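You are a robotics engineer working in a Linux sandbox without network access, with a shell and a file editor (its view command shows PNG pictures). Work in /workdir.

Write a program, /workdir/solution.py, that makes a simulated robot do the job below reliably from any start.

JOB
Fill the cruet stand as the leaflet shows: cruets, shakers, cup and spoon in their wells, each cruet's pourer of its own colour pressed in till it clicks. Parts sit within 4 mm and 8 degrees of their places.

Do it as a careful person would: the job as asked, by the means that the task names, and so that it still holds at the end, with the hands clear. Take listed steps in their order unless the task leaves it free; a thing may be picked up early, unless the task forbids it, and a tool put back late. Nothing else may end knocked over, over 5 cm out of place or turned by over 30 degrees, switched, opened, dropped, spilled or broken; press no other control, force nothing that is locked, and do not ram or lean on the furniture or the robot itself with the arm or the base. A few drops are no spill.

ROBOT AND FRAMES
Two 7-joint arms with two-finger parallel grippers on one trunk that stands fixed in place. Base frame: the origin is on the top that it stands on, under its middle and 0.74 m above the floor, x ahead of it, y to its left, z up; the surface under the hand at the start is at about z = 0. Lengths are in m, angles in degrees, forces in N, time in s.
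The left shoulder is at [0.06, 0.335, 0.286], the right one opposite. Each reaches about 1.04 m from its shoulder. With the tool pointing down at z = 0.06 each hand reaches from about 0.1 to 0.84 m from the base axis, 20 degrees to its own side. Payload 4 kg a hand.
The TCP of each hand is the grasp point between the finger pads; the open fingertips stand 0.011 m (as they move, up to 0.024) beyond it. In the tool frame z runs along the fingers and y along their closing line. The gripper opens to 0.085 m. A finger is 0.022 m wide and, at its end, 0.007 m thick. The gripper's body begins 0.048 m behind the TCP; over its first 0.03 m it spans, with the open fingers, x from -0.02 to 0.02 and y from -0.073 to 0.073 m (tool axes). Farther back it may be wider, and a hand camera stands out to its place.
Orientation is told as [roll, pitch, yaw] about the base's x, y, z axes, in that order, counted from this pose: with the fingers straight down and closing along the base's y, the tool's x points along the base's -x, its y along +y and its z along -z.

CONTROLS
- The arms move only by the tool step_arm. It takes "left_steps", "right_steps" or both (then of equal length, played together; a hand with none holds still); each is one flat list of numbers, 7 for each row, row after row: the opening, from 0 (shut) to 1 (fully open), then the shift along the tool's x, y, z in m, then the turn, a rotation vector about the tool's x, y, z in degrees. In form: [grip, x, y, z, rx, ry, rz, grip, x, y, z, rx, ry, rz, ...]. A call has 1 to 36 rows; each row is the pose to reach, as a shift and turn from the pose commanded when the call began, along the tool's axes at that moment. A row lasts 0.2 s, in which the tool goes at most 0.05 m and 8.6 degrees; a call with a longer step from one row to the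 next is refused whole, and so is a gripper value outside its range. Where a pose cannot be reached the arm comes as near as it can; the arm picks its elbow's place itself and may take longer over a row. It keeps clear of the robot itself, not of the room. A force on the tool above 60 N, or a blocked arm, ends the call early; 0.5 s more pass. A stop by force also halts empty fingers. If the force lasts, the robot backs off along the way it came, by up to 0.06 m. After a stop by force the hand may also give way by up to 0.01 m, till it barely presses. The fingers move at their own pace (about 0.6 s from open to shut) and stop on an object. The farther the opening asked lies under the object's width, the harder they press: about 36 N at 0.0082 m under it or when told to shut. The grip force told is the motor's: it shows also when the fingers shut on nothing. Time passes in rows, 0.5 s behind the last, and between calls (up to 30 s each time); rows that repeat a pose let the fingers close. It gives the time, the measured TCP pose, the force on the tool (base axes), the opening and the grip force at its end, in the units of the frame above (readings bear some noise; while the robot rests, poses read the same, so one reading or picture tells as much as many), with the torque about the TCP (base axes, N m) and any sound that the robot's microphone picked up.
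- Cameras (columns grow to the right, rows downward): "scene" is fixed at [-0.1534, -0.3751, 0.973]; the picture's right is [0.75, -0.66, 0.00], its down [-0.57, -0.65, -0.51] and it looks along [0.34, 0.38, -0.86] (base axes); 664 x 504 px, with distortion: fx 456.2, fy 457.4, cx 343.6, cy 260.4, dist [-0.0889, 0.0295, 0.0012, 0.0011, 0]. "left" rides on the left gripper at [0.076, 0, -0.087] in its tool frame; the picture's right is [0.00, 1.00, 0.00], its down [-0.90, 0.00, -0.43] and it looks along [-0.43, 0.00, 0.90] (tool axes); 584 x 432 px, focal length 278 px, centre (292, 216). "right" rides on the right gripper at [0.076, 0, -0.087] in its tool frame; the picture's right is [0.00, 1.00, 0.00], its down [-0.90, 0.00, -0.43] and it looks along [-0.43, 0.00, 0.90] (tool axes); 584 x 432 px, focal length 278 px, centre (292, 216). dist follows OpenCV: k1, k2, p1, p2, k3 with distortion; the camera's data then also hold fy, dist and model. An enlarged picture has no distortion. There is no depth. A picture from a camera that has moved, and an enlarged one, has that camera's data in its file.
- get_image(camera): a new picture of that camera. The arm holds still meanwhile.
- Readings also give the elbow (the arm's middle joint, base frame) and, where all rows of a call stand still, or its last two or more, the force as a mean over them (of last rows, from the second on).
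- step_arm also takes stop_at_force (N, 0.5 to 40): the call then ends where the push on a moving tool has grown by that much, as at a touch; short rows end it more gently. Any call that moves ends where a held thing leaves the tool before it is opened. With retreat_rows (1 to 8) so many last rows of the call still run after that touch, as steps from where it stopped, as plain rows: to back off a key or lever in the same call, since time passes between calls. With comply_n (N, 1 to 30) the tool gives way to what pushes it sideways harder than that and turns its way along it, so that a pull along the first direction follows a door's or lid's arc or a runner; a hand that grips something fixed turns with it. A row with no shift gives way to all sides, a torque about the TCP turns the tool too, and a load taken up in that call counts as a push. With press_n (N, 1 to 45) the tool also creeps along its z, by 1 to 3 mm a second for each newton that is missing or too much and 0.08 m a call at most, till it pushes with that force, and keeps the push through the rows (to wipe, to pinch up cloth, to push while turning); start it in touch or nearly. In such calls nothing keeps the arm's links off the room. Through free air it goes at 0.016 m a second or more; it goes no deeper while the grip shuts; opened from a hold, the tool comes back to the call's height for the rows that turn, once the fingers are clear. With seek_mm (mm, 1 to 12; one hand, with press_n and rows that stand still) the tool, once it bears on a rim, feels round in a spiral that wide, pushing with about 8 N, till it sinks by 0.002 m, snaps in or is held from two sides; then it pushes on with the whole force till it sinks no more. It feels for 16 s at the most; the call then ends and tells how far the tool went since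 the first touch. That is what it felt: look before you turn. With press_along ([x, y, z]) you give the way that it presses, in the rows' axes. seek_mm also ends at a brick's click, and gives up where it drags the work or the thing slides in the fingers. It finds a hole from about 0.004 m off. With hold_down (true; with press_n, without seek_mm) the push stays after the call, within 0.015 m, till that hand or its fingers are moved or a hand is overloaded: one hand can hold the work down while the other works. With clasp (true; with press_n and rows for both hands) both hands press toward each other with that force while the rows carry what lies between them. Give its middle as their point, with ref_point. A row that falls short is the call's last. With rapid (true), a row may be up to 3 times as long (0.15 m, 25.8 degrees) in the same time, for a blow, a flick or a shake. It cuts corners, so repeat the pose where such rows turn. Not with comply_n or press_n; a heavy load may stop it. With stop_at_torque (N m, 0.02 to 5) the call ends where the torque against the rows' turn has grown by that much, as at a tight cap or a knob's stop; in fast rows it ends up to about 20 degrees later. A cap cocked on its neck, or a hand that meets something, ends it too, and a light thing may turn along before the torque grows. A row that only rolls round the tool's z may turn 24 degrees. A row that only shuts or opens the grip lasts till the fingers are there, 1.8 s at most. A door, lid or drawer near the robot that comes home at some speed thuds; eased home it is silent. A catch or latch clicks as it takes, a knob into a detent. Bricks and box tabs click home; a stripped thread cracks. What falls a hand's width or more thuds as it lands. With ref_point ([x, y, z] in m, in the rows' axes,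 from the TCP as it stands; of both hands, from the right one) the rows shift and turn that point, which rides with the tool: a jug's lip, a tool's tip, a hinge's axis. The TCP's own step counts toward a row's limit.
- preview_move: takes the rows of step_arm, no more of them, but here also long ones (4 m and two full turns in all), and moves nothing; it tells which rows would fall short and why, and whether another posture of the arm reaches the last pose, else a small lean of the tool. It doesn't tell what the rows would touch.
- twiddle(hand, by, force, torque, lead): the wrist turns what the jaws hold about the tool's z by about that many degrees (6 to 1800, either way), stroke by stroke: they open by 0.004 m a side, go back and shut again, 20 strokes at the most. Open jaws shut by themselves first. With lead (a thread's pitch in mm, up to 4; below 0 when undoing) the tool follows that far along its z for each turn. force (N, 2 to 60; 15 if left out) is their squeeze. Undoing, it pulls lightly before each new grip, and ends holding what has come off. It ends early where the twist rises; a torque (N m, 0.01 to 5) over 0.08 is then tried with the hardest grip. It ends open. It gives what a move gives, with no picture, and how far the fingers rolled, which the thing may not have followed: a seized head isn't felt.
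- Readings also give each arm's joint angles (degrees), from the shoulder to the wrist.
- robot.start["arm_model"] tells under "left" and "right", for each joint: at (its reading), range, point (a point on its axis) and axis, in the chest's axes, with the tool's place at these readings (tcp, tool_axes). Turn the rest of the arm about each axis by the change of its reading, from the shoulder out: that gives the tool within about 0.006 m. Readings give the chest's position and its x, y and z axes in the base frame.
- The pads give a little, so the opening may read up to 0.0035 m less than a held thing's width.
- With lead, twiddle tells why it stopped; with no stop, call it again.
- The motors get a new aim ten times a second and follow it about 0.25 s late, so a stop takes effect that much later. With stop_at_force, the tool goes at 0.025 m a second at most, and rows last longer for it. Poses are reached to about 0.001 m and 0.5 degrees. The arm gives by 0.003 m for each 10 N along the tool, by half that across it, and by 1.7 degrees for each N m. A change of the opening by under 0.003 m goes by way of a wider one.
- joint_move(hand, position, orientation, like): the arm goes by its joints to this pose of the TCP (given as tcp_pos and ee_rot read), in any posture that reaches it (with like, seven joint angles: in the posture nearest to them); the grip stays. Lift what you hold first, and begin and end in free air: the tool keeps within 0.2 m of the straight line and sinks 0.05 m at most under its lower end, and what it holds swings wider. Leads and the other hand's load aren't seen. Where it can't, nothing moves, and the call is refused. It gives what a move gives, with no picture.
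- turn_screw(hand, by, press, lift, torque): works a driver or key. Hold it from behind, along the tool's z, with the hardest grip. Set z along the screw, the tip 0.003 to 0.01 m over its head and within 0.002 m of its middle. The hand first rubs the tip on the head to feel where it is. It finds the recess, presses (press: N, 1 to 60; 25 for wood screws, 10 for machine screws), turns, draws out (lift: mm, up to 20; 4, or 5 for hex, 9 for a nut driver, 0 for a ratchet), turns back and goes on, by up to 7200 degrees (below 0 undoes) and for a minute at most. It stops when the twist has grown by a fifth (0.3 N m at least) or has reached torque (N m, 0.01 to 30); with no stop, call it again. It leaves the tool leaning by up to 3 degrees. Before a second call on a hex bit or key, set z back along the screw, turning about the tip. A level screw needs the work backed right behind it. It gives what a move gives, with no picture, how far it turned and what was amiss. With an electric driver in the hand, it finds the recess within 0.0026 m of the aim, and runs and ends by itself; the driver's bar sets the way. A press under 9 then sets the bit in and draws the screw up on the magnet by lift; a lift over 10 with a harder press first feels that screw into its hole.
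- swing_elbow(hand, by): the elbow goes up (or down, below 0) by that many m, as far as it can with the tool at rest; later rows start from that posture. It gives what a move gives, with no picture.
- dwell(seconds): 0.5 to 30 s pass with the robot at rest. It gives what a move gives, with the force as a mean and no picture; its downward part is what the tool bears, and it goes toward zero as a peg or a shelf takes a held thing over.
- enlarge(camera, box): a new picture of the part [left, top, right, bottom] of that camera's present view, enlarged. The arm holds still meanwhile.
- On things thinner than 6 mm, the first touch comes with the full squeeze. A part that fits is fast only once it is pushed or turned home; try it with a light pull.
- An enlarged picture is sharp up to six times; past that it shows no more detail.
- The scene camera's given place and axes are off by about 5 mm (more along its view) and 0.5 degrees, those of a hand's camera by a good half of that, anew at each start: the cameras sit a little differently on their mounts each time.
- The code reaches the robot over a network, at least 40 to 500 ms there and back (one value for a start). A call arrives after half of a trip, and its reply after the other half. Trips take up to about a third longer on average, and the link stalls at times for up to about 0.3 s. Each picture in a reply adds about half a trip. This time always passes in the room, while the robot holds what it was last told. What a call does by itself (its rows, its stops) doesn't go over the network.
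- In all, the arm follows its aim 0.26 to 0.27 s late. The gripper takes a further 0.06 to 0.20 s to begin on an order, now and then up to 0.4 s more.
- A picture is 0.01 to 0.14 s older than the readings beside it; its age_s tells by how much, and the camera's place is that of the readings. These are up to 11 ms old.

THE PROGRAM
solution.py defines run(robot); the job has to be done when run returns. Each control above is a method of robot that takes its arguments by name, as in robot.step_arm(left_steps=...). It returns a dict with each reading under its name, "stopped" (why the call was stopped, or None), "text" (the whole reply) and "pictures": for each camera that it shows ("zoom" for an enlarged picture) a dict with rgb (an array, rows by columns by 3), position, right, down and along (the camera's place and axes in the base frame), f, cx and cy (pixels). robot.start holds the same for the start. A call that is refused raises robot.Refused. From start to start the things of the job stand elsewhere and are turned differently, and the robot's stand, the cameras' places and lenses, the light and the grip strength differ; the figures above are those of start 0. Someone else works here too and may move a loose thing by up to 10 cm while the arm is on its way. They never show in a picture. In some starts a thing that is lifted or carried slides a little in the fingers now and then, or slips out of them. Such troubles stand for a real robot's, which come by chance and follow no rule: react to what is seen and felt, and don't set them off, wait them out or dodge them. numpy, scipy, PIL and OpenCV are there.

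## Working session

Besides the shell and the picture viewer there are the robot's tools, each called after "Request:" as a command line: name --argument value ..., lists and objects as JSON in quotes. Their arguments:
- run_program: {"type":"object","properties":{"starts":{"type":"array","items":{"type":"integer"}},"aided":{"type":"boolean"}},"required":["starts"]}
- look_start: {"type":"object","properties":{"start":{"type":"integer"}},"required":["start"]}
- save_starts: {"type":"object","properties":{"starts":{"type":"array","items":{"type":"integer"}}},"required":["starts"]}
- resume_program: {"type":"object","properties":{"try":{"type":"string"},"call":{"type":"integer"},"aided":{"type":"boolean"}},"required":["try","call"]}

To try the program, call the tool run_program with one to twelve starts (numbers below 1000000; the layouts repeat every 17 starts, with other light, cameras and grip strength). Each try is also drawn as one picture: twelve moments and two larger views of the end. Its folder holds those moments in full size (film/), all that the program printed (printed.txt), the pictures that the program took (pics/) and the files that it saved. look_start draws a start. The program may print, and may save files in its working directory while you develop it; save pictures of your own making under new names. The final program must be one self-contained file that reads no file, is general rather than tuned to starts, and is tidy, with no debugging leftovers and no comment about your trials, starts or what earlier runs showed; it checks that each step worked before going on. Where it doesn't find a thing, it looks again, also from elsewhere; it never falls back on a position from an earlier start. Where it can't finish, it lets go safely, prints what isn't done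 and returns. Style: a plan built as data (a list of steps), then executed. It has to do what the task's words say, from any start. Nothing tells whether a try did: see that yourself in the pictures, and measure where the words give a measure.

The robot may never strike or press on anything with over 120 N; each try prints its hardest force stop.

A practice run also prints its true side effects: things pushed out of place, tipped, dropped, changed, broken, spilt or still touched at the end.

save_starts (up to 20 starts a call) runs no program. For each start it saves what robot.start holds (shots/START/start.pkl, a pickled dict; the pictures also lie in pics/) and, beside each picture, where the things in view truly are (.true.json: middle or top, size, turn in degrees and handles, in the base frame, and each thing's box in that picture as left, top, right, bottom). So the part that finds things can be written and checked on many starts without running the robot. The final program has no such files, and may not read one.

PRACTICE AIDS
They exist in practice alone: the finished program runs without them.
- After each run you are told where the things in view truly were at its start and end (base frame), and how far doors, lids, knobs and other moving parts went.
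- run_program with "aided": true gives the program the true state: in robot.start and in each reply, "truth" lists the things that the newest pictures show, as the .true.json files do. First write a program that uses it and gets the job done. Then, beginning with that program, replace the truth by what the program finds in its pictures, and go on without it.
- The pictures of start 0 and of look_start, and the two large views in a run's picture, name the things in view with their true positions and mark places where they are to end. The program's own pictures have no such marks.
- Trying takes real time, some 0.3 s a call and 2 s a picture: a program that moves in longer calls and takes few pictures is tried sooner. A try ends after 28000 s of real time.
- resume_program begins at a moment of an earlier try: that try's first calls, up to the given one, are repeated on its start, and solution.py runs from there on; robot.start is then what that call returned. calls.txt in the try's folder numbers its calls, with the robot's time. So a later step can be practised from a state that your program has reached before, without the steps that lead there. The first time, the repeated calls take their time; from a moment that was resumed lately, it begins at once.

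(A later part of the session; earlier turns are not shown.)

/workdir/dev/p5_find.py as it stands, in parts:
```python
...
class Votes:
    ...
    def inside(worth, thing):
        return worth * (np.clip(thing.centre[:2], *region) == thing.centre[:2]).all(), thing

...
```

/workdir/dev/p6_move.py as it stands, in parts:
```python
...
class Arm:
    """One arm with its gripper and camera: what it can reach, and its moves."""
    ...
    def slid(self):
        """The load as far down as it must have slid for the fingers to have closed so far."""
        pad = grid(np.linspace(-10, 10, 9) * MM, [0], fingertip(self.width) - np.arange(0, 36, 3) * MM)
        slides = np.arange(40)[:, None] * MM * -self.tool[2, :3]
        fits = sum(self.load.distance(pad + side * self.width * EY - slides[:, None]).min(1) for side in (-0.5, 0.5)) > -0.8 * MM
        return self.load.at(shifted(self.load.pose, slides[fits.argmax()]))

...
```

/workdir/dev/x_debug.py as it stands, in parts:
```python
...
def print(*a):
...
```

```bash
cd /workdir && ls && cat build.sh && wc -l dev/*.py
```

```text
build.sh
data.py
dev
dev_017
dev_018
dev_019
dev_021
dv.py
ed.py
lg.sh
mkresume.py
mock.py
mont.py
par.sh
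pics
rp.py
runs
shots
solution.py
start0
survey.py
t1.py
t10.py
t11.py
t12.py
t13.py
t14.py
t15.py
t16.py
t17.py
t18.py
t19.py
t2.py
t20.py
t21.py
t22.py
t23.py
t24.py
t25.py
t26.py
t27.py
t28.py
t29.py
t3.py
t30.py
t31.py
t32.py
t33.py
t34.py
t35.py
t36.py
t37.py
t38.py
t39.py
t4.py
t40.py
t41.py
t42.py
t43.py
t44.py
t45.py
t46.py
t47.py
t48.py
t49.py
t5.py
t50.py
t51.py
t52.py
t6.py
t7.py
t8.py
t9.py
tmp
#!/bin/bash
# build.sh [extra files]: concatenates the pieces into solution.py
cd /workdir; cat dev/p[0-9]_*.py "$@" > solution.py; python -c "import ast;ast.parse(open('solution.py').read())" && wc -l solution.py
    52 dev/base0.py
   131 dev/collect1.py
    51 dev/kin0.py
   102 dev/p1_base.py
   191 dev/p2_shapes.py
   146 dev/p3_arm.py
   222 dev/p4_vision.py
   361 dev/p5_find.py
   363 dev/p6_move.py
   297 dev/p7_plan.py
   663 dev/p8_job.py
    62 dev/phys1_body.py
   106 dev/scratch_head.py
   222 dev/x_debug.py
    52 dev/x_exp.py
    42 dev/x_margin.py
    15 dev/x_resume.py
  3078 total
```

```bash
cd /workdir
cp -r dev dev_023 && ./build.sh dev/x_debug.py && cat tmp/m1.sh && (W=200 timeout 540 bash tmp/m1.sh mock.py 2>&1 | tail -60)
```

```text
2567 solution.py
export OMP_NUM_THREADS=1
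(timeout 560 python -u $1 0 1 2 3 4 5 6 7 8 > tmp/o1.txt 2>&1 &  timeout 560 python -u $1 9 10 11 12 13 14 15 16 > tmp/o2.txt 2>&1; wait); cat tmp/o1.txt tmp/o2.txt | cut -c1-${W:-200}
0 sim1326 cpu30 watch 56/70  adj:bal10 adj:lem8 spo>rest:r90/45 spo:r60/14 adj:spo5 OK
1 sim1426 cpu42 watch 59/67  bal>rest:l125/44 adj:bal180 adj:lem15 adj:syr20 spo>rest:r75/14 spo:l30/14 adj:spo5 OK
2 sim1481 cpu23 watch 58/76  adj:oil8 adj:lem27 gre>rest:l90/27 pep>rest:l110/35 spo:l60/45 adj:spo5 OK
3 sim1420 cpu47 watch 55/72  spo>rest:r90/14 adj:oil38 yel>rest:r90/27 spo:r30/14 adj:spo5 OK
4 sim1530 cpu29 watch 54/70  bal>rest:l125/44 adj:bal25 sal>rest:l90/35 spo>rest:r110/14 spo:r52/14 adj:spo5 OK
5 sim1236 cpu23 watch 52/74  adj:syr17 pep>rest:l90/35 spo:r37/14 adj:spo5 OK
6 sim1330 cpu24 watch 54/77  bal>rest:l90/44 oil>rest:l75/44 spo:r60/14 adj:spo5 OK
7 sim1370 cpu25 watch 57/65  sal>rest:r45/35 bal>rest:l90/44 adj:bal7 spo>rest:r90/14 spo:l37/14 adj:spo5 OK
8 sim1170 cpu21 watch 60/72  nowatch:syr adj:syr15 spo:r60/45 adj:spo5 OK
9 sim1223 cpu22 watch 60/68  adj:bal25 pep>rest:l90/35 spo:r30/14 adj:spo5 OK
10 sim1299 cpu45 watch 54/70  adj:bal12 adj:syr13 spo>rest:r90/14 spo:r37/14 adj:spo5 OK
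11 sim1420 cpu31 watch 57/71  lem>rest:l90/44 adj:oil20 adj:syr4 sal>rest:r110/35 spo>rest:r110/14 spo:l37/14 adj:spo5 OK
12 sim1437 cpu35 watch 54/77  spo>rest:l75/14 oil>rest:l90/44 adj:oil9 adj:bal16 adj:lem11 spo:r37/14 adj:spo5 OK
13 sim1305 cpu24 watch 54/68  lem>rest:l90/44 adj:lem20 spo>rest:l90/14 spo:r37/14 adj:spo5 OK
14 sim1424 cpu22 watch 58/75  lem>rest:l90/44 sal>rest:l135/35 spo>rest:r90/14 spo:r45/14 adj:spo5 OK
15 sim1189 cpu22 watch 58/75  adj:lem60 adj:syr6 nowatch:yel spo:l45/14 adj:spo5 OK
16 sim1450 cpu26 watch 50/77  lem>rest:l90/44 adj:lem15 pep>rest:l90/35 spo>rest:r75/14 spo:l45/14 adj:spo5 OK
```

```bash
cd /workdir && cat dev/p8_job.py
```

```text
# ---------------------------------------------------------------- the job

POURERS = {tone + " pourer": cruet for cruet, tone in CRUETS.items()}
SHAKERS = ["salt shaker", "pepper shaker"]
ORDER = [*CRUETS, *POURERS, *SHAKERS, "cup", "spoon"]
PLAN = [
    ("survey", ORDER),
    ("make_room", ORDER),
    ("seat", CRUETS),
    ("face_labels", CRUETS),
    ("seat", POURERS),
    ("seat", SHAKERS),
    ("seat", ["cup"]),
    ("seat", ["spoon"]),
    ("inspect", ORDER),
]

# Tool places as x, y, z and forward lean.
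PARKS = {"left": (0.40, 0.40, 0.56, 25), "right": (0.40, -0.32, 0.56, 25)}
OVERVIEWS = {"left": [(0.48, 0.45, 0.43, 0), (0.33, 0.5, 0.42, 15), (0.33, 0.15, 0.42, 15), (0.48, 0.08, 0.43, 0)],
             "right": [(0.48, -0.32, 0.43, 0), (0.33, -0.34, 0.42, 15), (0.33, -0.12, 0.42, 15), (0.48, -0.05, 0.43, 0)]}
PLUG, WELL_DEPTH = 14 * MM, (STAND_TOP - WELL_FLOOR) * MM
LABEL_SLACK, LEAN_SLACK, SLOT_PLAY = 4, 2.8, 4.7
STRICTNESS = {CRUET: 1.2, POURER: 1.2, SHAKER: 1.2, CUP: 1, SPOON: 1.55}
TAPS = 1.4 * MM * np.array([(0, 0), (0, 1), (0, -1), (1, 0), (-1, 0), (0, 2), (0, -2), (1, 1), (-1, 1), (1, -1), (-1, -1)])
TRIES, PATIENCE = 10, 5000


def overhead(x, y, z, lean, yaw=180):
    return frame((x, y, z), turn(EY, -lean) @ turn(EZ, yaw) @ DOWN)


class Job:
    """The steps of the plan, and what they know of the table."""

    def __init__(self, robot):
        self.room, self.readings = Room(), dict(robot.start)
        self.things = self.room.things
        self.arms = [Arm(robot, hand, self.readings, self.room) for hand in HANDS]
        for arm, partner in zip(self.arms, self.arms[::-1]):
            arm.partner, arm.parked_body = partner, np.repeat(arm.body()[:1], 2, 0)
        for arm in self.arms:
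            tool = overhead(*PARKS[arm.hand])
            arm.parking = tool, arm.posture_for([tool], [])[1]
            arm.parked_body = arm.body(arm.parking[1])
        self.furniture, parts = all_things()
        self.parts = {part.name: part for part in parts}
        self.planner = Planner(self.room, self.arms, [])
        self.seated, self.label_errors, self.doubts = set(), {}, []
        self.rounds = 0

    # ---- where things belong

    def seat_of(self, name, things=None):
        """The pose that a part is to end in, and the things that it goes into."""
        things = things or self.things
        if cruet := POURERS.get(name):
            pose = things[cruet].pose if cruet in things else self.seat_of(cruet, things)[0]
            return pose @ frame(EZ * (CRUET.height - PLUG)), [cruet]
        x, y = np.array(WELLS.get(name, SLOT)[:2]) * MM
        return things["stand"].pose @ flat(x, y, 0, WELL_FLOOR * MM), ["stand"]

    def contents(self):
        """The names of the parts that are in the stand, or nearly so."""
        return [name for name in ORDER
                if name in self.things and apart(self.things[name].pose, self.seat_of(name)[0])[0] < 0.016]

    def fallen(self, part):
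        """1 for a spoon that has fallen back in its slot, -1 for one that has fallen forward, else 0."""
        lean = 90 - angle(part.pose[:3, 2], self.things["stand"].pose[:3, 1])
        return np.sign(lean) if part.shape is SPOON and abs(lean) > LEAN_SLACK else 0

    def loose(self, *excepted):
        return [thing for thing in self.room.without(*self.contents(), *excepted) if thing.name in self.parts]

    def forget(self, name):
        self.things.pop(name, None)
        self.seated.discard(name)

    def later(self, name):
        """A planner for the table as it will be when this part's turn comes, and the part's seat."""
        room = copy.copy(self.room)
        room.things = dict(self.things)
        for earlier in ORDER[:ORDER.index(name)]:
            room.things[earlier] = self.parts[earlier].at(self.seat_of(earlier, room.things)[0])
        return Planner(room, self.arms, self.planner.failures), self.seat_of(name, room.things)

    # ---- looking

    def overview(self):
        """Pictures of the whole table by both hands; each round takes them from other places."""
        ahead, lower, yaw = [(0, 0, 180), (-0.04, 0.07, 140), (0.03, 0.05, 220)][self.rounds % 3]
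        self.rounds += 1
        views = []
        for arm in sorted(self.arms, key=lambda arm: arm.parked):
            for x, y, z, lean in OVERVIEWS[arm.hand]:
                tool = overhead(x + ahead, y, z - lower, lean, yaw)
                if found := arm.posture_for([tool], self.room.without()):
                    arm.travel(tool, found[1])
                    views.append(arm.picture())
        return views

    def view_from(self, arms, thing, distance, earlier=(), slope=28, wish=None):
        """Bring the first of these arms that can to a good place for looking at a thing."""
        points = 0.8 * thing.skin[::len(thing.skin) // 14 + 1] + 0.2 * thing.centre
        points[:, 2] = np.maximum(points[:, 2], ground(points, self.room.without()) + 6 * MM)
        for arm in arms * 2:
            with contextlib.suppress(NoWay):
                if spot := viewpoint(arm, thing.centre, points, distance, earlier, slope, wish):
                    arm.travel(*spot)
                    return arm
        raise NoWay(f"no place to look at the {thing.name} from")

    def nearest_arms(self, thing):
        """The arms with an empty hand, the handier one for this thing first."""
        return sorted((arm for arm in self.arms if arm.load is None),
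                      key=lambda arm: abs(norm((thing.centre - arm.kinematics.shoulder)[:2]) - 0.35) + 0.2 * arm.parked)

    def balance(self, views, points, tone=0, doubt=1):
        """Learn how each camera shows colours, from points whose tone is known."""
        for arm in self.arms:
            colours = [colour(sample(view.rgb, view.project(points)))[view.sees(points)] for view in views if view.lens is arm.lens]
            arm.lens.balance(np.median(np.vstack(colours), 0) - tone, doubt)

    def calibrate(self, views):
        """Learn from the stand how each camera sits on its hand and how it shows colours."""
        for arm in sorted(self.arms, key=lambda arm: arm.parked):
            for yaw, distance in ((180, 0.44), (90, 0.32), (-90, 0.35)):
                self.view_from([arm], self.things["stand"], distance,
                               wish=lambda tools, _: angle(tools[:, :3, 0], turn(EZ, yaw) @ -EX) / 8)
                views.append(arm.picture())
        self.things["stand"] = calibrated(find_furniture(self.things["stand"], views, [], self.room.bounds)[1], views)
        for view in views:
            view.mask()
        wood = grid(np.linspace(-130, 130, 40), [-70, -12, -8, 72], [STAND_TOP + 0.5]) * MM
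        self.balance(views, carry(self.things["stand"].pose, wood))

    def furnish(self, views, furniture):
        """Find these large things; whether they all show plainly."""
        plain = True
        for thing in furniture:
            worth, self.things[thing.name] = find_furniture(thing, views, self.room.without(thing.name), self.room.bounds)
            plain &= worth > FAINT
        return plain

    def search(self, names, views, phantoms=()):
        """Find these parts anywhere on the table, but not where the phantoms are."""
        for name in names:
            self.forget(name)
        found = find_parts([self.parts[name] for name in names], views, [*self.room.without(), *phantoms],
                           self.room.around(0 * EX, 1.0))
        self.things.update((part.name, part) for part in found)

    def check_stand(self, views):
        """Bring the stand and what is in it up to date; where it does not show, it is sought anew."""
        old, contents = self.things["stand"], self.contents()
        others = self.room.without("stand", *contents)

        def filled(pose):
            return [self.things[name].at(pose @ inverse(old.pose) @ self.things[name].pose) for name in contents]

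        def fitted(pose, freedom, reaches):
            return fit(old.at(pose), views, freedom, reaches, others + filled(pose))

        def judged(stand):
            group = [stand, *filled(stand.pose)]
            supports = [support(thing, views, others + [mate for mate in group if mate is not thing]) for thing in group]
            return (supports[0] + max(supports)) / 2, stand

        stand = fitted(old.pose, leeway(3, 0, 0, 1), NEAR_SEARCH)
        if (worth := support(stand, views, others + filled(stand.pose))) < CLEAR:
            views = []
            with contextlib.suppress(NoWay):
                for _ in range(2):
                    views.append(self.view_from(self.nearest_arms(old), old, 0.4, views).picture())
            pose = find_pushed(old, filled(old.pose), views, others)
            for _ in range(3):
                guesses = [old.pose, *pose @ flat(*grid([0], (-8 * MM, 0, 8 * MM), (-7, 0, 7)).T)]
                worth, stand = by_worth(judged(fitted(guess, leeway(8, 0, 0, 4), NEAR_SEARCH)) for guess in guesses)
                pose = stand.pose
        if worth > FAINT:
            self.things.update((thing.name, thing) for thing in [stand, *filled(stand.pose)])

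    def sitting(self, name, views):
        """The part in its seat if the pictures show it there, else None."""
        goal, others, found = self.seat_of(name)[0], self.room.without(name), [(FAINT, None)]
        if name == "spoon":
            spins, freedom = turn(EX, [-4.8, -2.4, 0]), leeway(1, 0.1, 1.5, 4)
        else:
            spins, freedom = turn(EZ, [heading(self.things[name].pose) - heading(goal)]), leeway(1.5, 2, 2, 0)
        for pose in goal @ frame(0 * EX, spins):
            ideal = self.parts[name].at(pose)
            part = fit(ideal, views, freedom, NEAR_SEARCH[1:], others)
            if norm(part.centre - ideal.centre) < 3.5 * MM and apart(part.pose, pose)[1] < 7:
                found.append((support(part, views, others), part))
        return by_worth(found)[1]

    def refresh(self, views, near):
        """Bring the loose neighbours of a part up to date."""
        for thing in self.loose(near.name):
            others = self.room.without(thing.name)
            good = [view for view in views if view.sees(thing.skin).mean() > 0.8]
            if norm(thing.centre - near.centre) < 0.2 and len(good) > 1:
                worth, found = settle(thing, good, others)
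                if worth < CLEAR:
                    worth, found = by_worth([(worth, found), find_part(thing, views, others, self.room.around(thing.centre, 0.14))])
                if worth > CLEAR:
                    self.things[thing.name] = found

    def find_label(self, cruet, views, others):
        """The cruet turned as its label tells; where that is not plain, it is looked at from the label's side."""
        for _ in range(2):
            cruet, plainness = labelled(cruet, views, others)
            if plainness > 0.35 or cruet.pose[2, 1] > 0.5:
                return cruet
            arm = self.view_from(self.nearest_arms(cruet), cruet, 0.26, views, 48, towards(0.9 * EZ - cruet.pose[:3, 1]))
            views = views + [arm.picture(cruet.skin)]
        return labelled(cruet, views, others)[0]

    def look_closely(self, name):
        """Pictures that show the part plainly, which is then known where it is; or none."""
        views, strictness = [], STRICTNESS[self.parts[name].shape]
        for needed in (None, CLEAR, 0.24, 0.18):
            arm = self.view_from(self.nearest_arms(self.things[name]), self.things[name], 0.26, views)
            views = views[-4:] + [arm.picture(), arm.picture(self.things[name].skin, 1.8)]
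            if needed is None:
                continue
            if good := [view for view in views[::2] if view.sees(self.things["stand"].skin).mean() > 0.7]:
                self.check_stand(good)
            part, seat, others = self.things[name], self.seat_of(name)[0], self.room.without(name)
            guesses = [part]
            if norm((part.centre - seat[:3, 3])[:2]) < 0.04:
                if found := self.sitting(name, views):
                    self.things[name] = found
                    return views
                guesses.append(part.at(shifted(seat, EZ * 8 * MM)))
            worth, found = by_worth(polish(guess, views, others) for guess in guesses)
            if worth < CLEAR + 0.08:
                worth, found = by_worth([(worth, found), find_part(part, views, others, self.room.around(part.centre, 0.16))])
            if worth > FAINT * strictness:
                self.things[name] = found
            if worth > needed * strictness and norm(found.centre - part.centre) < 0.02:
                if found.shape is CRUET:
                    self.things[name] = self.find_label(found, views, others)
                self.refresh(views[::2], found)
                self.room.bounds[1, 0] = max(self.room.bounds[1, 0], found.high[0])
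                return views
        return []

    def look(self, name):
        """Pictures of a part from close by; where it is not found, the whole table and then its seat are searched."""
        phantoms = []
        for attempt in range(4):
            if attempt == 3:
                self.things[name] = self.parts[name].at(self.seat_of(name)[0])
            elif attempt or name not in self.things:
                self.search([name], self.overview(), phantoms[1:])
            if name in self.things:
                phantoms.append(self.things[name])
                if views := self.look_closely(name):
                    return views
        self.forget(name)
        raise Mishap(f"the {name} is not to be found")

    # ---- handling

    def measure_load(self, arm):
        """Find how the load sits in the fingers by both hands' cameras; the other hand's wide pictures."""
        held, tool = arm.held, arm.tool
        close, wide = [arm.picture(held.skin, 1.6)], []
        for _ in range(2 if held.shape is SPOON else 1):
            with contextlib.suppress(NoWay):
                watcher = self.view_from([arm.partner], held, 0.3, close, 55,
                                         lambda _, sights: ((np.abs(sights @ tool[:3, 1]) - 0.6) / 0.25) ** 2)
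                close.append(watcher.picture(held.skin, 1.7))
                wide.append(watcher.picture())
        pads = carry(tool, EZ[None] * (fingertip(arm.width) - 5 * MM))[0]
        held = in_fingers(held, tool, pads, close, self.room.without())
        arm.load = held.at(inverse(tool) @ held.pose)
        return wide

    def close_on(self, arm, part, grasp, dig=0):
        """Reach for a part from close by, a little deeper if there is room for that, and shut the fingers."""
        tool = part.pose @ grasp.tool
        arm.arrive(backed(tool, BACK_OFF - 10 * MM))
        if not arm.move(backed(tool, dig / 2), pace=4 * MM, stop_at_force=5)["stopped"] and dig:
            arm.move(backed(tool, -dig), pace=0.6 * MM, stop_at_force=2.5)
        missed = local(tool, arm.tool[:3, 3])
        if reached := missed[2] > -3 * MM and norm(missed[:2]) < 3 * MM:
< truncated lines 292-358 >
...ing=True)))
        if not choice:
            raise Mishap(f"no room to put the {part.name}")
        return choice

    def set_down(self, arm):
        """Lower a load that hangs just over the floor of its seat; a spoon stays upright only against its slot's back wall."""
        if spoon := arm.load.shape is SPOON:
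            arm.move(shifted(arm.tool, self.things["stand"].pose[:3, 1] * 3 * MM), pace=0.3 * MM, stop_at_force=1.5)
        if arm.rise(-6 * MM, 0.5 * MM, 2.5)["stopped"] and spoon:
            arm.rise(-0.8 * MM)

    def lower(self, arm, goal, depth):
        """Lower the load to a goal that lies so deep in its seat; whether it has come to rest there."""
        tool = goal @ inverse(arm.load.pose)
        plug, down = arm.load.name in POURERS and depth > 0, (tool[:3, :3].T @ -EZ).tolist()

        def touches(height, pace, force):
            return bool(arm.rise(tool[2, 3] + height - arm.tool[2, 3], pace, force)["stopped"])

        def deep():
            return arm.tool[2, 3] - tool[2, 3] < max(depth - 5 * MM, 8 * MM)

        arm.arrive(shifted(tool, EZ * (depth + 8 * MM)))
        if not depth:
            return touches(-25 * MM, 1.5 * MM, 4)
        if arm.load.shape is SPOON:
            width, top = arm.width, tool[2, 3] + depth
            for aside in TAPS:
                arm.arrive(shifted(tool, EZ * (depth + 3 * MM) + goal[:3, :2] @ aside))
                if not touches(depth - 7 * MM, 0.6 * MM, 2.5):
                    if home := touches(-8 * MM, 1.2 * MM, 3) and deep():
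                        arm.rise(1.2 * MM)
                        self.set_down(arm)
                    return home
                if abs(arm.width - width) > MM or arm.tool[2, 3] < top - 4 * MM:
                    break
                arm.rise(3 * MM)
            return False
        if not touches(-8 * MM, 2 * MM, 12 if plug else 5):
            return False
        if not deep() and "snap" not in arm.sounds:
            arm.rows(np.zeros((3, 6)), press_n=8, seek_mm=5, press_along=down)
            if not touches(-8 * MM, 2 * MM, 8):
                return False
        if plug and deep() and "snap" not in arm.sounds:
            arm.rows(np.zeros((8, 6)), press_n=22, press_along=down)
        return deep() or "snap" in arm.sounds

    def let_go(self, arm):
        part, arm.load = arm.held, None
        self.things[part.name] = part
        arm.set_opening(arm.width + RELEASE_ROOM)
        arm.move(backed(arm.tool), pace=8 * MM)

    def put(self, arm, rest, to_seat=True):
        """Put the load in its seat or, where that cannot be done as it is held, down; whether it is in its seat."""
        name, misses = arm.load.name, 0
        for _ in range(8):
            place, mates = self.choose_place(arm, rest, to_seat, misses)
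            hover, goal = shifted(place.goal @ inverse(arm.load.pose), EZ * LIFT), place.goal
            try:
                arm.travel(hover, place.posture)
            except NoWay:
                continue
            views = self.measure_load(arm)
            if mates:
                roll = inverse(self.seat_of(name)[0]) @ goal
                self.check_stand(views)
                goal = self.seat_of(name)[0] @ roll
            distance, turning = apart(hover, shifted(goal @ inverse(arm.load.pose), EZ * LIFT))
            if distance > 25 * MM or turning > 10 or np.isinf(self.planner.place_costs(arm.load, arm.grasp, goal, mates)[1][0]):
                continue
            if self.lower(arm, goal, 0 if not mates else PLUG if name in POURERS else WELL_DEPTH):
                self.let_go(arm)
                return bool(mates)
            arm.rise(hover[2, 3] - arm.tool[2, 3])
            misses += 1
        raise Mishap(f"the {name} could not be put down")

    def free_hands(self):
        """After a mishap: set down what is held, and lift the hands clear. A hand opens only after a touch."""
        for arm in self.arms:
            for _ in range(3):
                    if arm.load is not None:
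                        self.put(arm, None, to_seat=False)
            with contextlib.suppress(Mishap):
                if arm.load is not None and arm.rise(-arm.held.low[2] - 10 * MM, 8 * MM, 4)["stopped"]:
                    self.let_go(arm)
                if arm.tool[2, 3] < 0.2:
                    arm.rise(40 * MM)

    def set_aside(self, name):
        """Move a part to a free spot from which it can be taken in its turn; whether there was a way."""
        views = self.look(name)
        planner, seat = self.later(name)
        if way := self.planner.way(self.things[name], *seat, planner):
            self.take(self.things[name], way, views)
            self.put(way.arm, way.rest, to_seat=False)
        return bool(way)

    def clear_round(self, things):
        """Set aside the nearest other loose thing by these; whether there was one."""
        points = np.vstack([thing.skin for thing in things])
        near = sorted((thing.distance(points).min(), thing.name) for thing in self.loose(things[0].name))
        return any(self.set_aside(neighbour) for distance, neighbour in near if distance < 0.1)

    def draw_out(self, part):
        """Draw a part that cannot be gripped where it lies a little way into the open, with the shut fingers."""
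        if not (plan := self.planner.tug(part)):
            raise Mishap(f"no way to take the {part.name}")
        arm, posture, (above, start, end, _) = plan
        arm.set_opening(0)
        arm.travel(above, posture)
        if arm.rise(-42 * MM, 1.5 * MM, 3)["stopped"] and arm.tool[2, 3] > start[2, 3] - 3 * MM:
            arm.rise(-1.5 * MM)
        arm.move(shifted(arm.tool, (end - start)[:3, 3]), pace=3 * MM, stop_at_force=15)
        arm.rise(40 * MM)

    def press_home(self, pourer, views):
        """Press a pourer that stands in its cruet from straight above."""
        if not (pick := next(iter(self.planner.all_picks(pourer)), None)):
            raise Mishap(f"no way to press the {pourer.name}")
        self.grip(pourer, pick, views)
        pick.arm.rows(np.zeros((12, 6)), press_n=35, press_along=(pick.arm.tool[:3, :3].T @ -EZ).tolist())
        self.let_go(pick.arm)
        self.confirm(pourer.name)

    def adjust(self, part, hinge, spin, views):
        """Turn a part where it sits, about a point: grip it, ease it off its floor, turn it and set it down."""
        if not (plan := self.planner.turning(part, frame(hinge, spin) @ shifted(part.pose, -hinge))):
            raise Mishap(f"no way to turn the {part.name}")
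        pick, way = plan
        self.grip(part, pick, views)
        tools = shifted(way @ inverse(part.pose) @ pick.arm.tool, EZ * 1.2 * MM)
        if not pick.arm.through(tools, stop_at_force=12)["stopped"]:
            pick.arm.arrive(tools[-1])
        self.set_down(pick.arm)
        self.let_go(pick.arm)

    def turn_label(self, cruet):
        """Turn a cruet in its well so that its label faces the front; one with a pourer is turned by that."""
        name = next((pourer for pourer in self.seated if POURERS.get(pourer) == cruet), cruet)
        views = self.look(name)
        if part := self.sitting(name, views):
            self.adjust(part, part.centre, turn(EZ, -self.label_errors[cruet]), views)
        self.confirm(name)

    def straighten(self, spoon, views):
        """Stand a spoon that has fallen in its slot upright, turning it about the edge that it leans on."""
        seat, side = self.seat_of(spoon.name)[0], self.fallen(spoon)
        edge = seat[:3, 3] + seat[:3, :3] @ (0, side * 2 * MM, WELL_DEPTH)
        self.adjust(spoon, edge, turn(seat[:3, 0], side * SLOT_PLAY), views)

    def confirm(self, name):
        """Count a part as seated if the hands' cameras show it so from where they are."""
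        skin = self.things[name].skin
        self.seated.discard(name)
        if part := self.sitting(name, [arm.picture(skin) for arm in self.arms if not arm.parked]):
            self.things[name] = part
            self.seated.add(name)

    def carry_in(self, part, views, may_wait):
        """Take a loose part to its seat, or a step nearer to it; False if it had better wait for others."""
        name, (goal, mates) = part.name, self.seat_of(part.name)
        way = self.planner.way(part, goal, mates)
        if may_wait and (way is None or way.cost > EASY):
            return False
        if (way is None or way.cost > HOPELESS) and self.clear_round([part.at(goal)] + [part] * (way is None)):
            return True
        if way is None:
            self.draw_out(part)
            return True
        self.take(part, way, views)
        self.planner.detours[name] += way.rest is not None
        arm = self.hand_over(way.arm) if way.relayed else way.arm
        if self.put(arm, way.rest) and name != "spoon" and (name not in POURERS or "snap" in arm.sounds):
            self.confirm(name)
        return True

    def bring(self, name, may_wait):
        """Look at a part and do what is next to seat it; False if it had better wait for the others of its step."""
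        views = self.look(name)
        part = self.things[name]
        if name in POURERS and name in self.contents() and angle(part.pose[:3, 2], EZ) < 12:
            self.press_home(part, views)
        elif name not in self.contents() or not self.sitting(name, views):
            return self.carry_in(part, views, may_wait)
        elif self.fallen(part):
            self.straighten(part, views)
        else:
            self.seated.add(name)
        return True

    # ---- the steps

    def survey(self, names):
        """Find the table's ends, the furniture and the parts."""
        views, table = [], grid(np.linspace(0.1, 0.5, 30), np.linspace(-0.4, 0.45, 50), [0])
        for doubt in (2, 1.5, 3):
            views += self.overview()
            self.balance(views, table, np.mean(TONES["table"][:2], 0), doubt)
            self.room.bounds[:, 1] = table_ends(views)
            self.things.clear()
            if self.furnish(views, self.furniture[:2]):
                break
        else:
            raise Mishap("the stand and its leaflet are not to be found")
        self.room.bounds[1, 0], self.room.unseen_height = self.things["leaflet"].high[0], 0.19
        self.calibrate(views)
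        self.furnish(views, self.furniture[1:])
        self.room.bounds[1, 0] = self.things["leaflet"].high[0]
        self.search(names, views)
        for _ in range(2):
            if missing := [name for name in names if name not in self.things]:
                self.search(missing, self.overview())
        self.room.unseen_height = 0

    def make_room(self, names):
        """Set aside what lies on the stand, or so near it that it could not be taken once the stand fills."""
        for name in names:
            if name in self.things and self.things["stand"].distance(self.things[name].skin).min() < 0.08:
                planner, seat = self.later(name)
                way = planner.way(self.things[name], *seat)
                if way is None or way.cost > 2 * EASY or ground(self.things[name].skin, [self.things["stand"]]).any():
                    self.attempt(self.set_aside, name)

    def seat(self, names):
        queue = collections.deque((name, 0) for name in names if name not in POURERS or POURERS[name] in self.seated)
        while queue:
            name, tries = queue.popleft()
            if name not in self.seated and tries < TRIES:
                waits = self.attempt(self.bring, name, tries == 0 and len(queue) > 0) is False
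                (queue.append if waits else queue.appendleft)((name, tries + 1))

    def face_labels(self, names):
        """Read the labels from the stand's front, and turn each cruet whose label is turned away."""
        for rounds_left in range(5, -1, -1):
            self.attempt(self.read_labels, [name for name in names if name in self.seated])
            askew = [name for name, error in self.label_errors.items() if abs(error) > LABEL_SLACK and name in self.seated]
            if not askew or not rounds_left:
                return
            for name in askew:
                self.attempt(self.turn_label, name)
            self.seat(askew)

    def stand_views(self, sides):
        """Pictures of the stand and what is in it, from these directions of its own frame."""
        stand, views = self.things["stand"], []
        contents = np.vstack([self.things[name].skin for name in ("stand", *self.contents())])
        for side in sides:
            way = stand.pose[:3, :3] @ unit(side)
            arm = self.view_from(self.nearest_arms(stand), stand.at(shifted(stand.pose, EZ * 0.05)), 0.3, views,
                                 angle(way, EZ), towards(way))
            views += [arm.picture(), arm.picture(contents, 1.05)]
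        self.check_stand(views)
        return views

    def read_labels(self, names):
        views = self.stand_views([(-0.6, -1, 1), (0.6, -1, 1)])
        for name in names:
            cruet = self.find_label(self.sitting(name, views) or self.things[name], views, self.room.without(name))
            self.things[name] = cruet
            self.label_errors[name] = wrap(heading(cruet.pose) - heading(self.things["stand"].pose))

    def inspect(self, names):
        """Look the filled stand over, and put right what is not as it should be."""
        for _ in range(3):
            self.face_labels(CRUETS)
            if views := self.attempt(self.stand_views, [(-0.7, -1, 1.6), (0.7, -1, 1.6), (0, 1, 2)]):
                self.seated = {name for name in self.seated if (part := self.sitting(name, views)) and not self.fallen(part)}
                if self.seated == set(names):
                    return
            self.seat([name for name in names if name not in self.seated])

    def attempt(self, action, *arguments):
        """Do something that may go wrong, unless time is up or a hand could not be freed."""
        if self.readings["clock"] > PATIENCE or any(arm.load is not None for arm in self.arms):
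            return None
        try:
            return action(*arguments)
        except Exception as trouble:
            print(trouble)
            self.free_hands()
            return None

    def finish(self):
        """Leave the hands empty and clear, and tell what is not done."""
        self.free_hands()
        for arm in self.arms:
            with contextlib.suppress(Mishap):
                arm.park()
        undone = [f"the {name} is not in its place" for name in ORDER if name not in self.seated]
        undone += [f"the label of the {name} is turned away" for name, error in self.label_errors.items() if abs(error) > 8]
        print("Not done: " + "; ".join(undone) + "." if undone else "The cruet stand is filled.")


def run(robot):
    job = Job(robot)
    try:
        for step, names in PLAN:
            getattr(job, step)(names)
    except Exception as trouble:
        print(trouble)
    job.finish()
```

```bash
cd /workdir && cat dev/p[0-9]_*.py > tmp/clean.py && python - <<'E'
import ast,re,collections
src=open('tmp/clean.py').read()
t=ast.parse(src)
defs=[]
for n in ast.walk(t):
    if isinstance(n,(ast.FunctionDef,ast.ClassDef)): defs.append(n.name)
for n in t.body:
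    if isinstance(n,ast.Assign):
        for x in ast.walk(n):
            if isinstance(x,ast.Name) and isinstance(x.ctx,ast.Store): defs.append(x.id)
    if isinstance(n,(ast.Import,ast.ImportFrom)):
        for a in n.names: defs.append((a.asname or a.name).split('.')[0])
for d in sorted(set(defs)):
    c=len(re.findall(r'\b'+re.escape(d)+r'\b',src))
    if c<=defs.count(d) and not d.startswith('__'): print('unused',d)
# attributes stored never loaded
st=collections.Counter();ld=collections.Counter()
for n in ast.walk(t):
    if isinstance(n,ast.Attribute):(st if isinstance(n.ctx,ast.Store) else ld)[n.attr]+=1
print('attr unused',[a for a in st if not ld[a]])
# unused locals/args
for f in ast.walk(t):
    if isinstance(f,ast.FunctionDef):
        s=set();l=set()
        for n in ast.walk(f):
            if isinstance(n,ast.Name):(s if isinstance(n.ctx,ast.Store) else l).add(n.id)
        a={x.arg for x in f.args.args}
        u=[x for x in (s|a)-l if x not in('_','self')]
        if u: print(f.name,f.lineno,u)
L=src.split('\n')
print(len(L),'lines; >130:',[(i+1,len(x)) for i,x in enumerate(L) if len(x)>130], '>120',sum(len(x)>120 for x in L))
E
sed -n 288,362p dev/p8_job.py
```

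```text
attr unused []
support 691 ['total']
outline 162 ['eye']
__init__ 716 ['total']
2346 lines; >130: [(972, 136), (1465, 131), (1611, 133), (1806, 132), (1890, 132)] >120 44
        if not arm.move(backed(tool, dig / 2), pace=4 * MM, stop_at_force=5)["stopped"] and dig:
            arm.move(backed(tool, -dig), pace=0.6 * MM, stop_at_force=2.5)
        missed = local(tool, arm.tool[:3, 3])
        if reached := missed[2] > -3 * MM and norm(missed[:2]) < 3 * MM:
            arm.set_opening(0)
        if not reached or abs(arm.width - grasp.width) > 4.5 * MM:
            self.planner.failures.append(tool)
            arm.set_opening(grasp.width + FINGER_ROOM)
            arm.move(backed(arm.tool), pace=0.01)
            raise Mishap(f"the fingers missed the {part.name}")
        arm.load, arm.sounds = part.at(frame(-missed * [1, 0, 1]) @ inverse(grasp.tool)), []

    def grip(self, part, pick, views):
        """Go to a part, make sure that it is still there, and grip it."""
        arm, grasp, others = pick.arm, pick.grasp, self.room.without(part.name)
        arm.set_opening(grasp.width + FINGER_ROOM)
        arm.travel(backed(part.pose @ grasp.tool), pick.posture)
        view = arm.picture(part.skin, 1.5)
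        found = fit(part, views + [view], leeway(1, 1, 1, 1), FINE_SEARCH, others)
        if (support(found, [view], others) < 0.4 * support(found, views, others)
                and not any(norm(part.centre - doubt) < 3 * MM for doubt in self.doubts)):
            self.doubts.append(part.centre)
            raise Mishap(f"the {part.name} may have been moved")
        self.close_on(arm, found, grasp, 4.5 * MM * (part.shape is SPOON))
        self.forget(part.name)

    def take(self, part, pick, views):
        self.grip(part, pick, views)
        pick.arm.rise(LIFT)

    def hand_over(self, giver):
        """Pass the load to the other hand, which takes it from its other side."""
        for _ in range(3):
            if not (meeting := self.planner.meeting(giver, giver.load, giver.grasp, *self.seat_of(giver.load.name))):
                raise Mishap(f"no way to hand the {giver.load.name} over")
            (pick, *offer), planned = meeting, giver.load.pose
            giver.travel(*offer)
            self.measure_load(giver)
            if np.less(apart(planned, giver.load.pose), (8 * MM, 6)).all():
                break
        pick.arm.set_opening(pick.grasp.width + FINGER_ROOM)
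        pick.arm.travel(backed(giver.held.pose @ pick.grasp.tool, 0.1), pick.posture)
        self.close_on(pick.arm, giver.held, pick.grasp)
        giver.load = None
        giver.set_opening(giver.width + RELEASE_ROOM)
        giver.move(backed(giver.tool, 0.1))
        giver.park()
        return pick.arm

    def choose_place(self, arm, rest, to_seat, misses):
        """Where to put the load as it is now held: a place, and the things that it goes into there."""
        part, grasp = arm.load, arm.grasp

        def aside(poses):
            for pose in poses:
                for air in (0, 4 * MM)[:1 + (part.shape is SPOON)]:
                    goals, costs = self.planner.place_costs(part, grasp, shifted(pose, EZ * air), [])
                    if place := self.planner.place(arm, part, grasp, goals, costs):
                        return place, []
            return None

        goal, mates = self.seat_of(part.name)
        goals, costs = self.planner.place_costs(part, grasp, goal, mates)
        if part.shape is CRUET:
            twist = np.abs(wrap(heading(goals) - heading(goal)))
            costs = costs + 4 * (twist > 1) + twist / 20
        seat = to_seat and self.planner.place(arm, part, grasp, goals, costs)
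        if seat and misses < 2 and (rest is None or seat.cost < EASY):
            return seat, mates
        choice = (aside([] if rest is None else [rest]) or aside(self.planner.rests(arm.held)) or seat and (seat, mates)
                  or aside(self.planner.rests(arm.held, tipping=True)))
        if not choice:
            raise Mishap(f"no room to put the {part.name}")
        return choice
```

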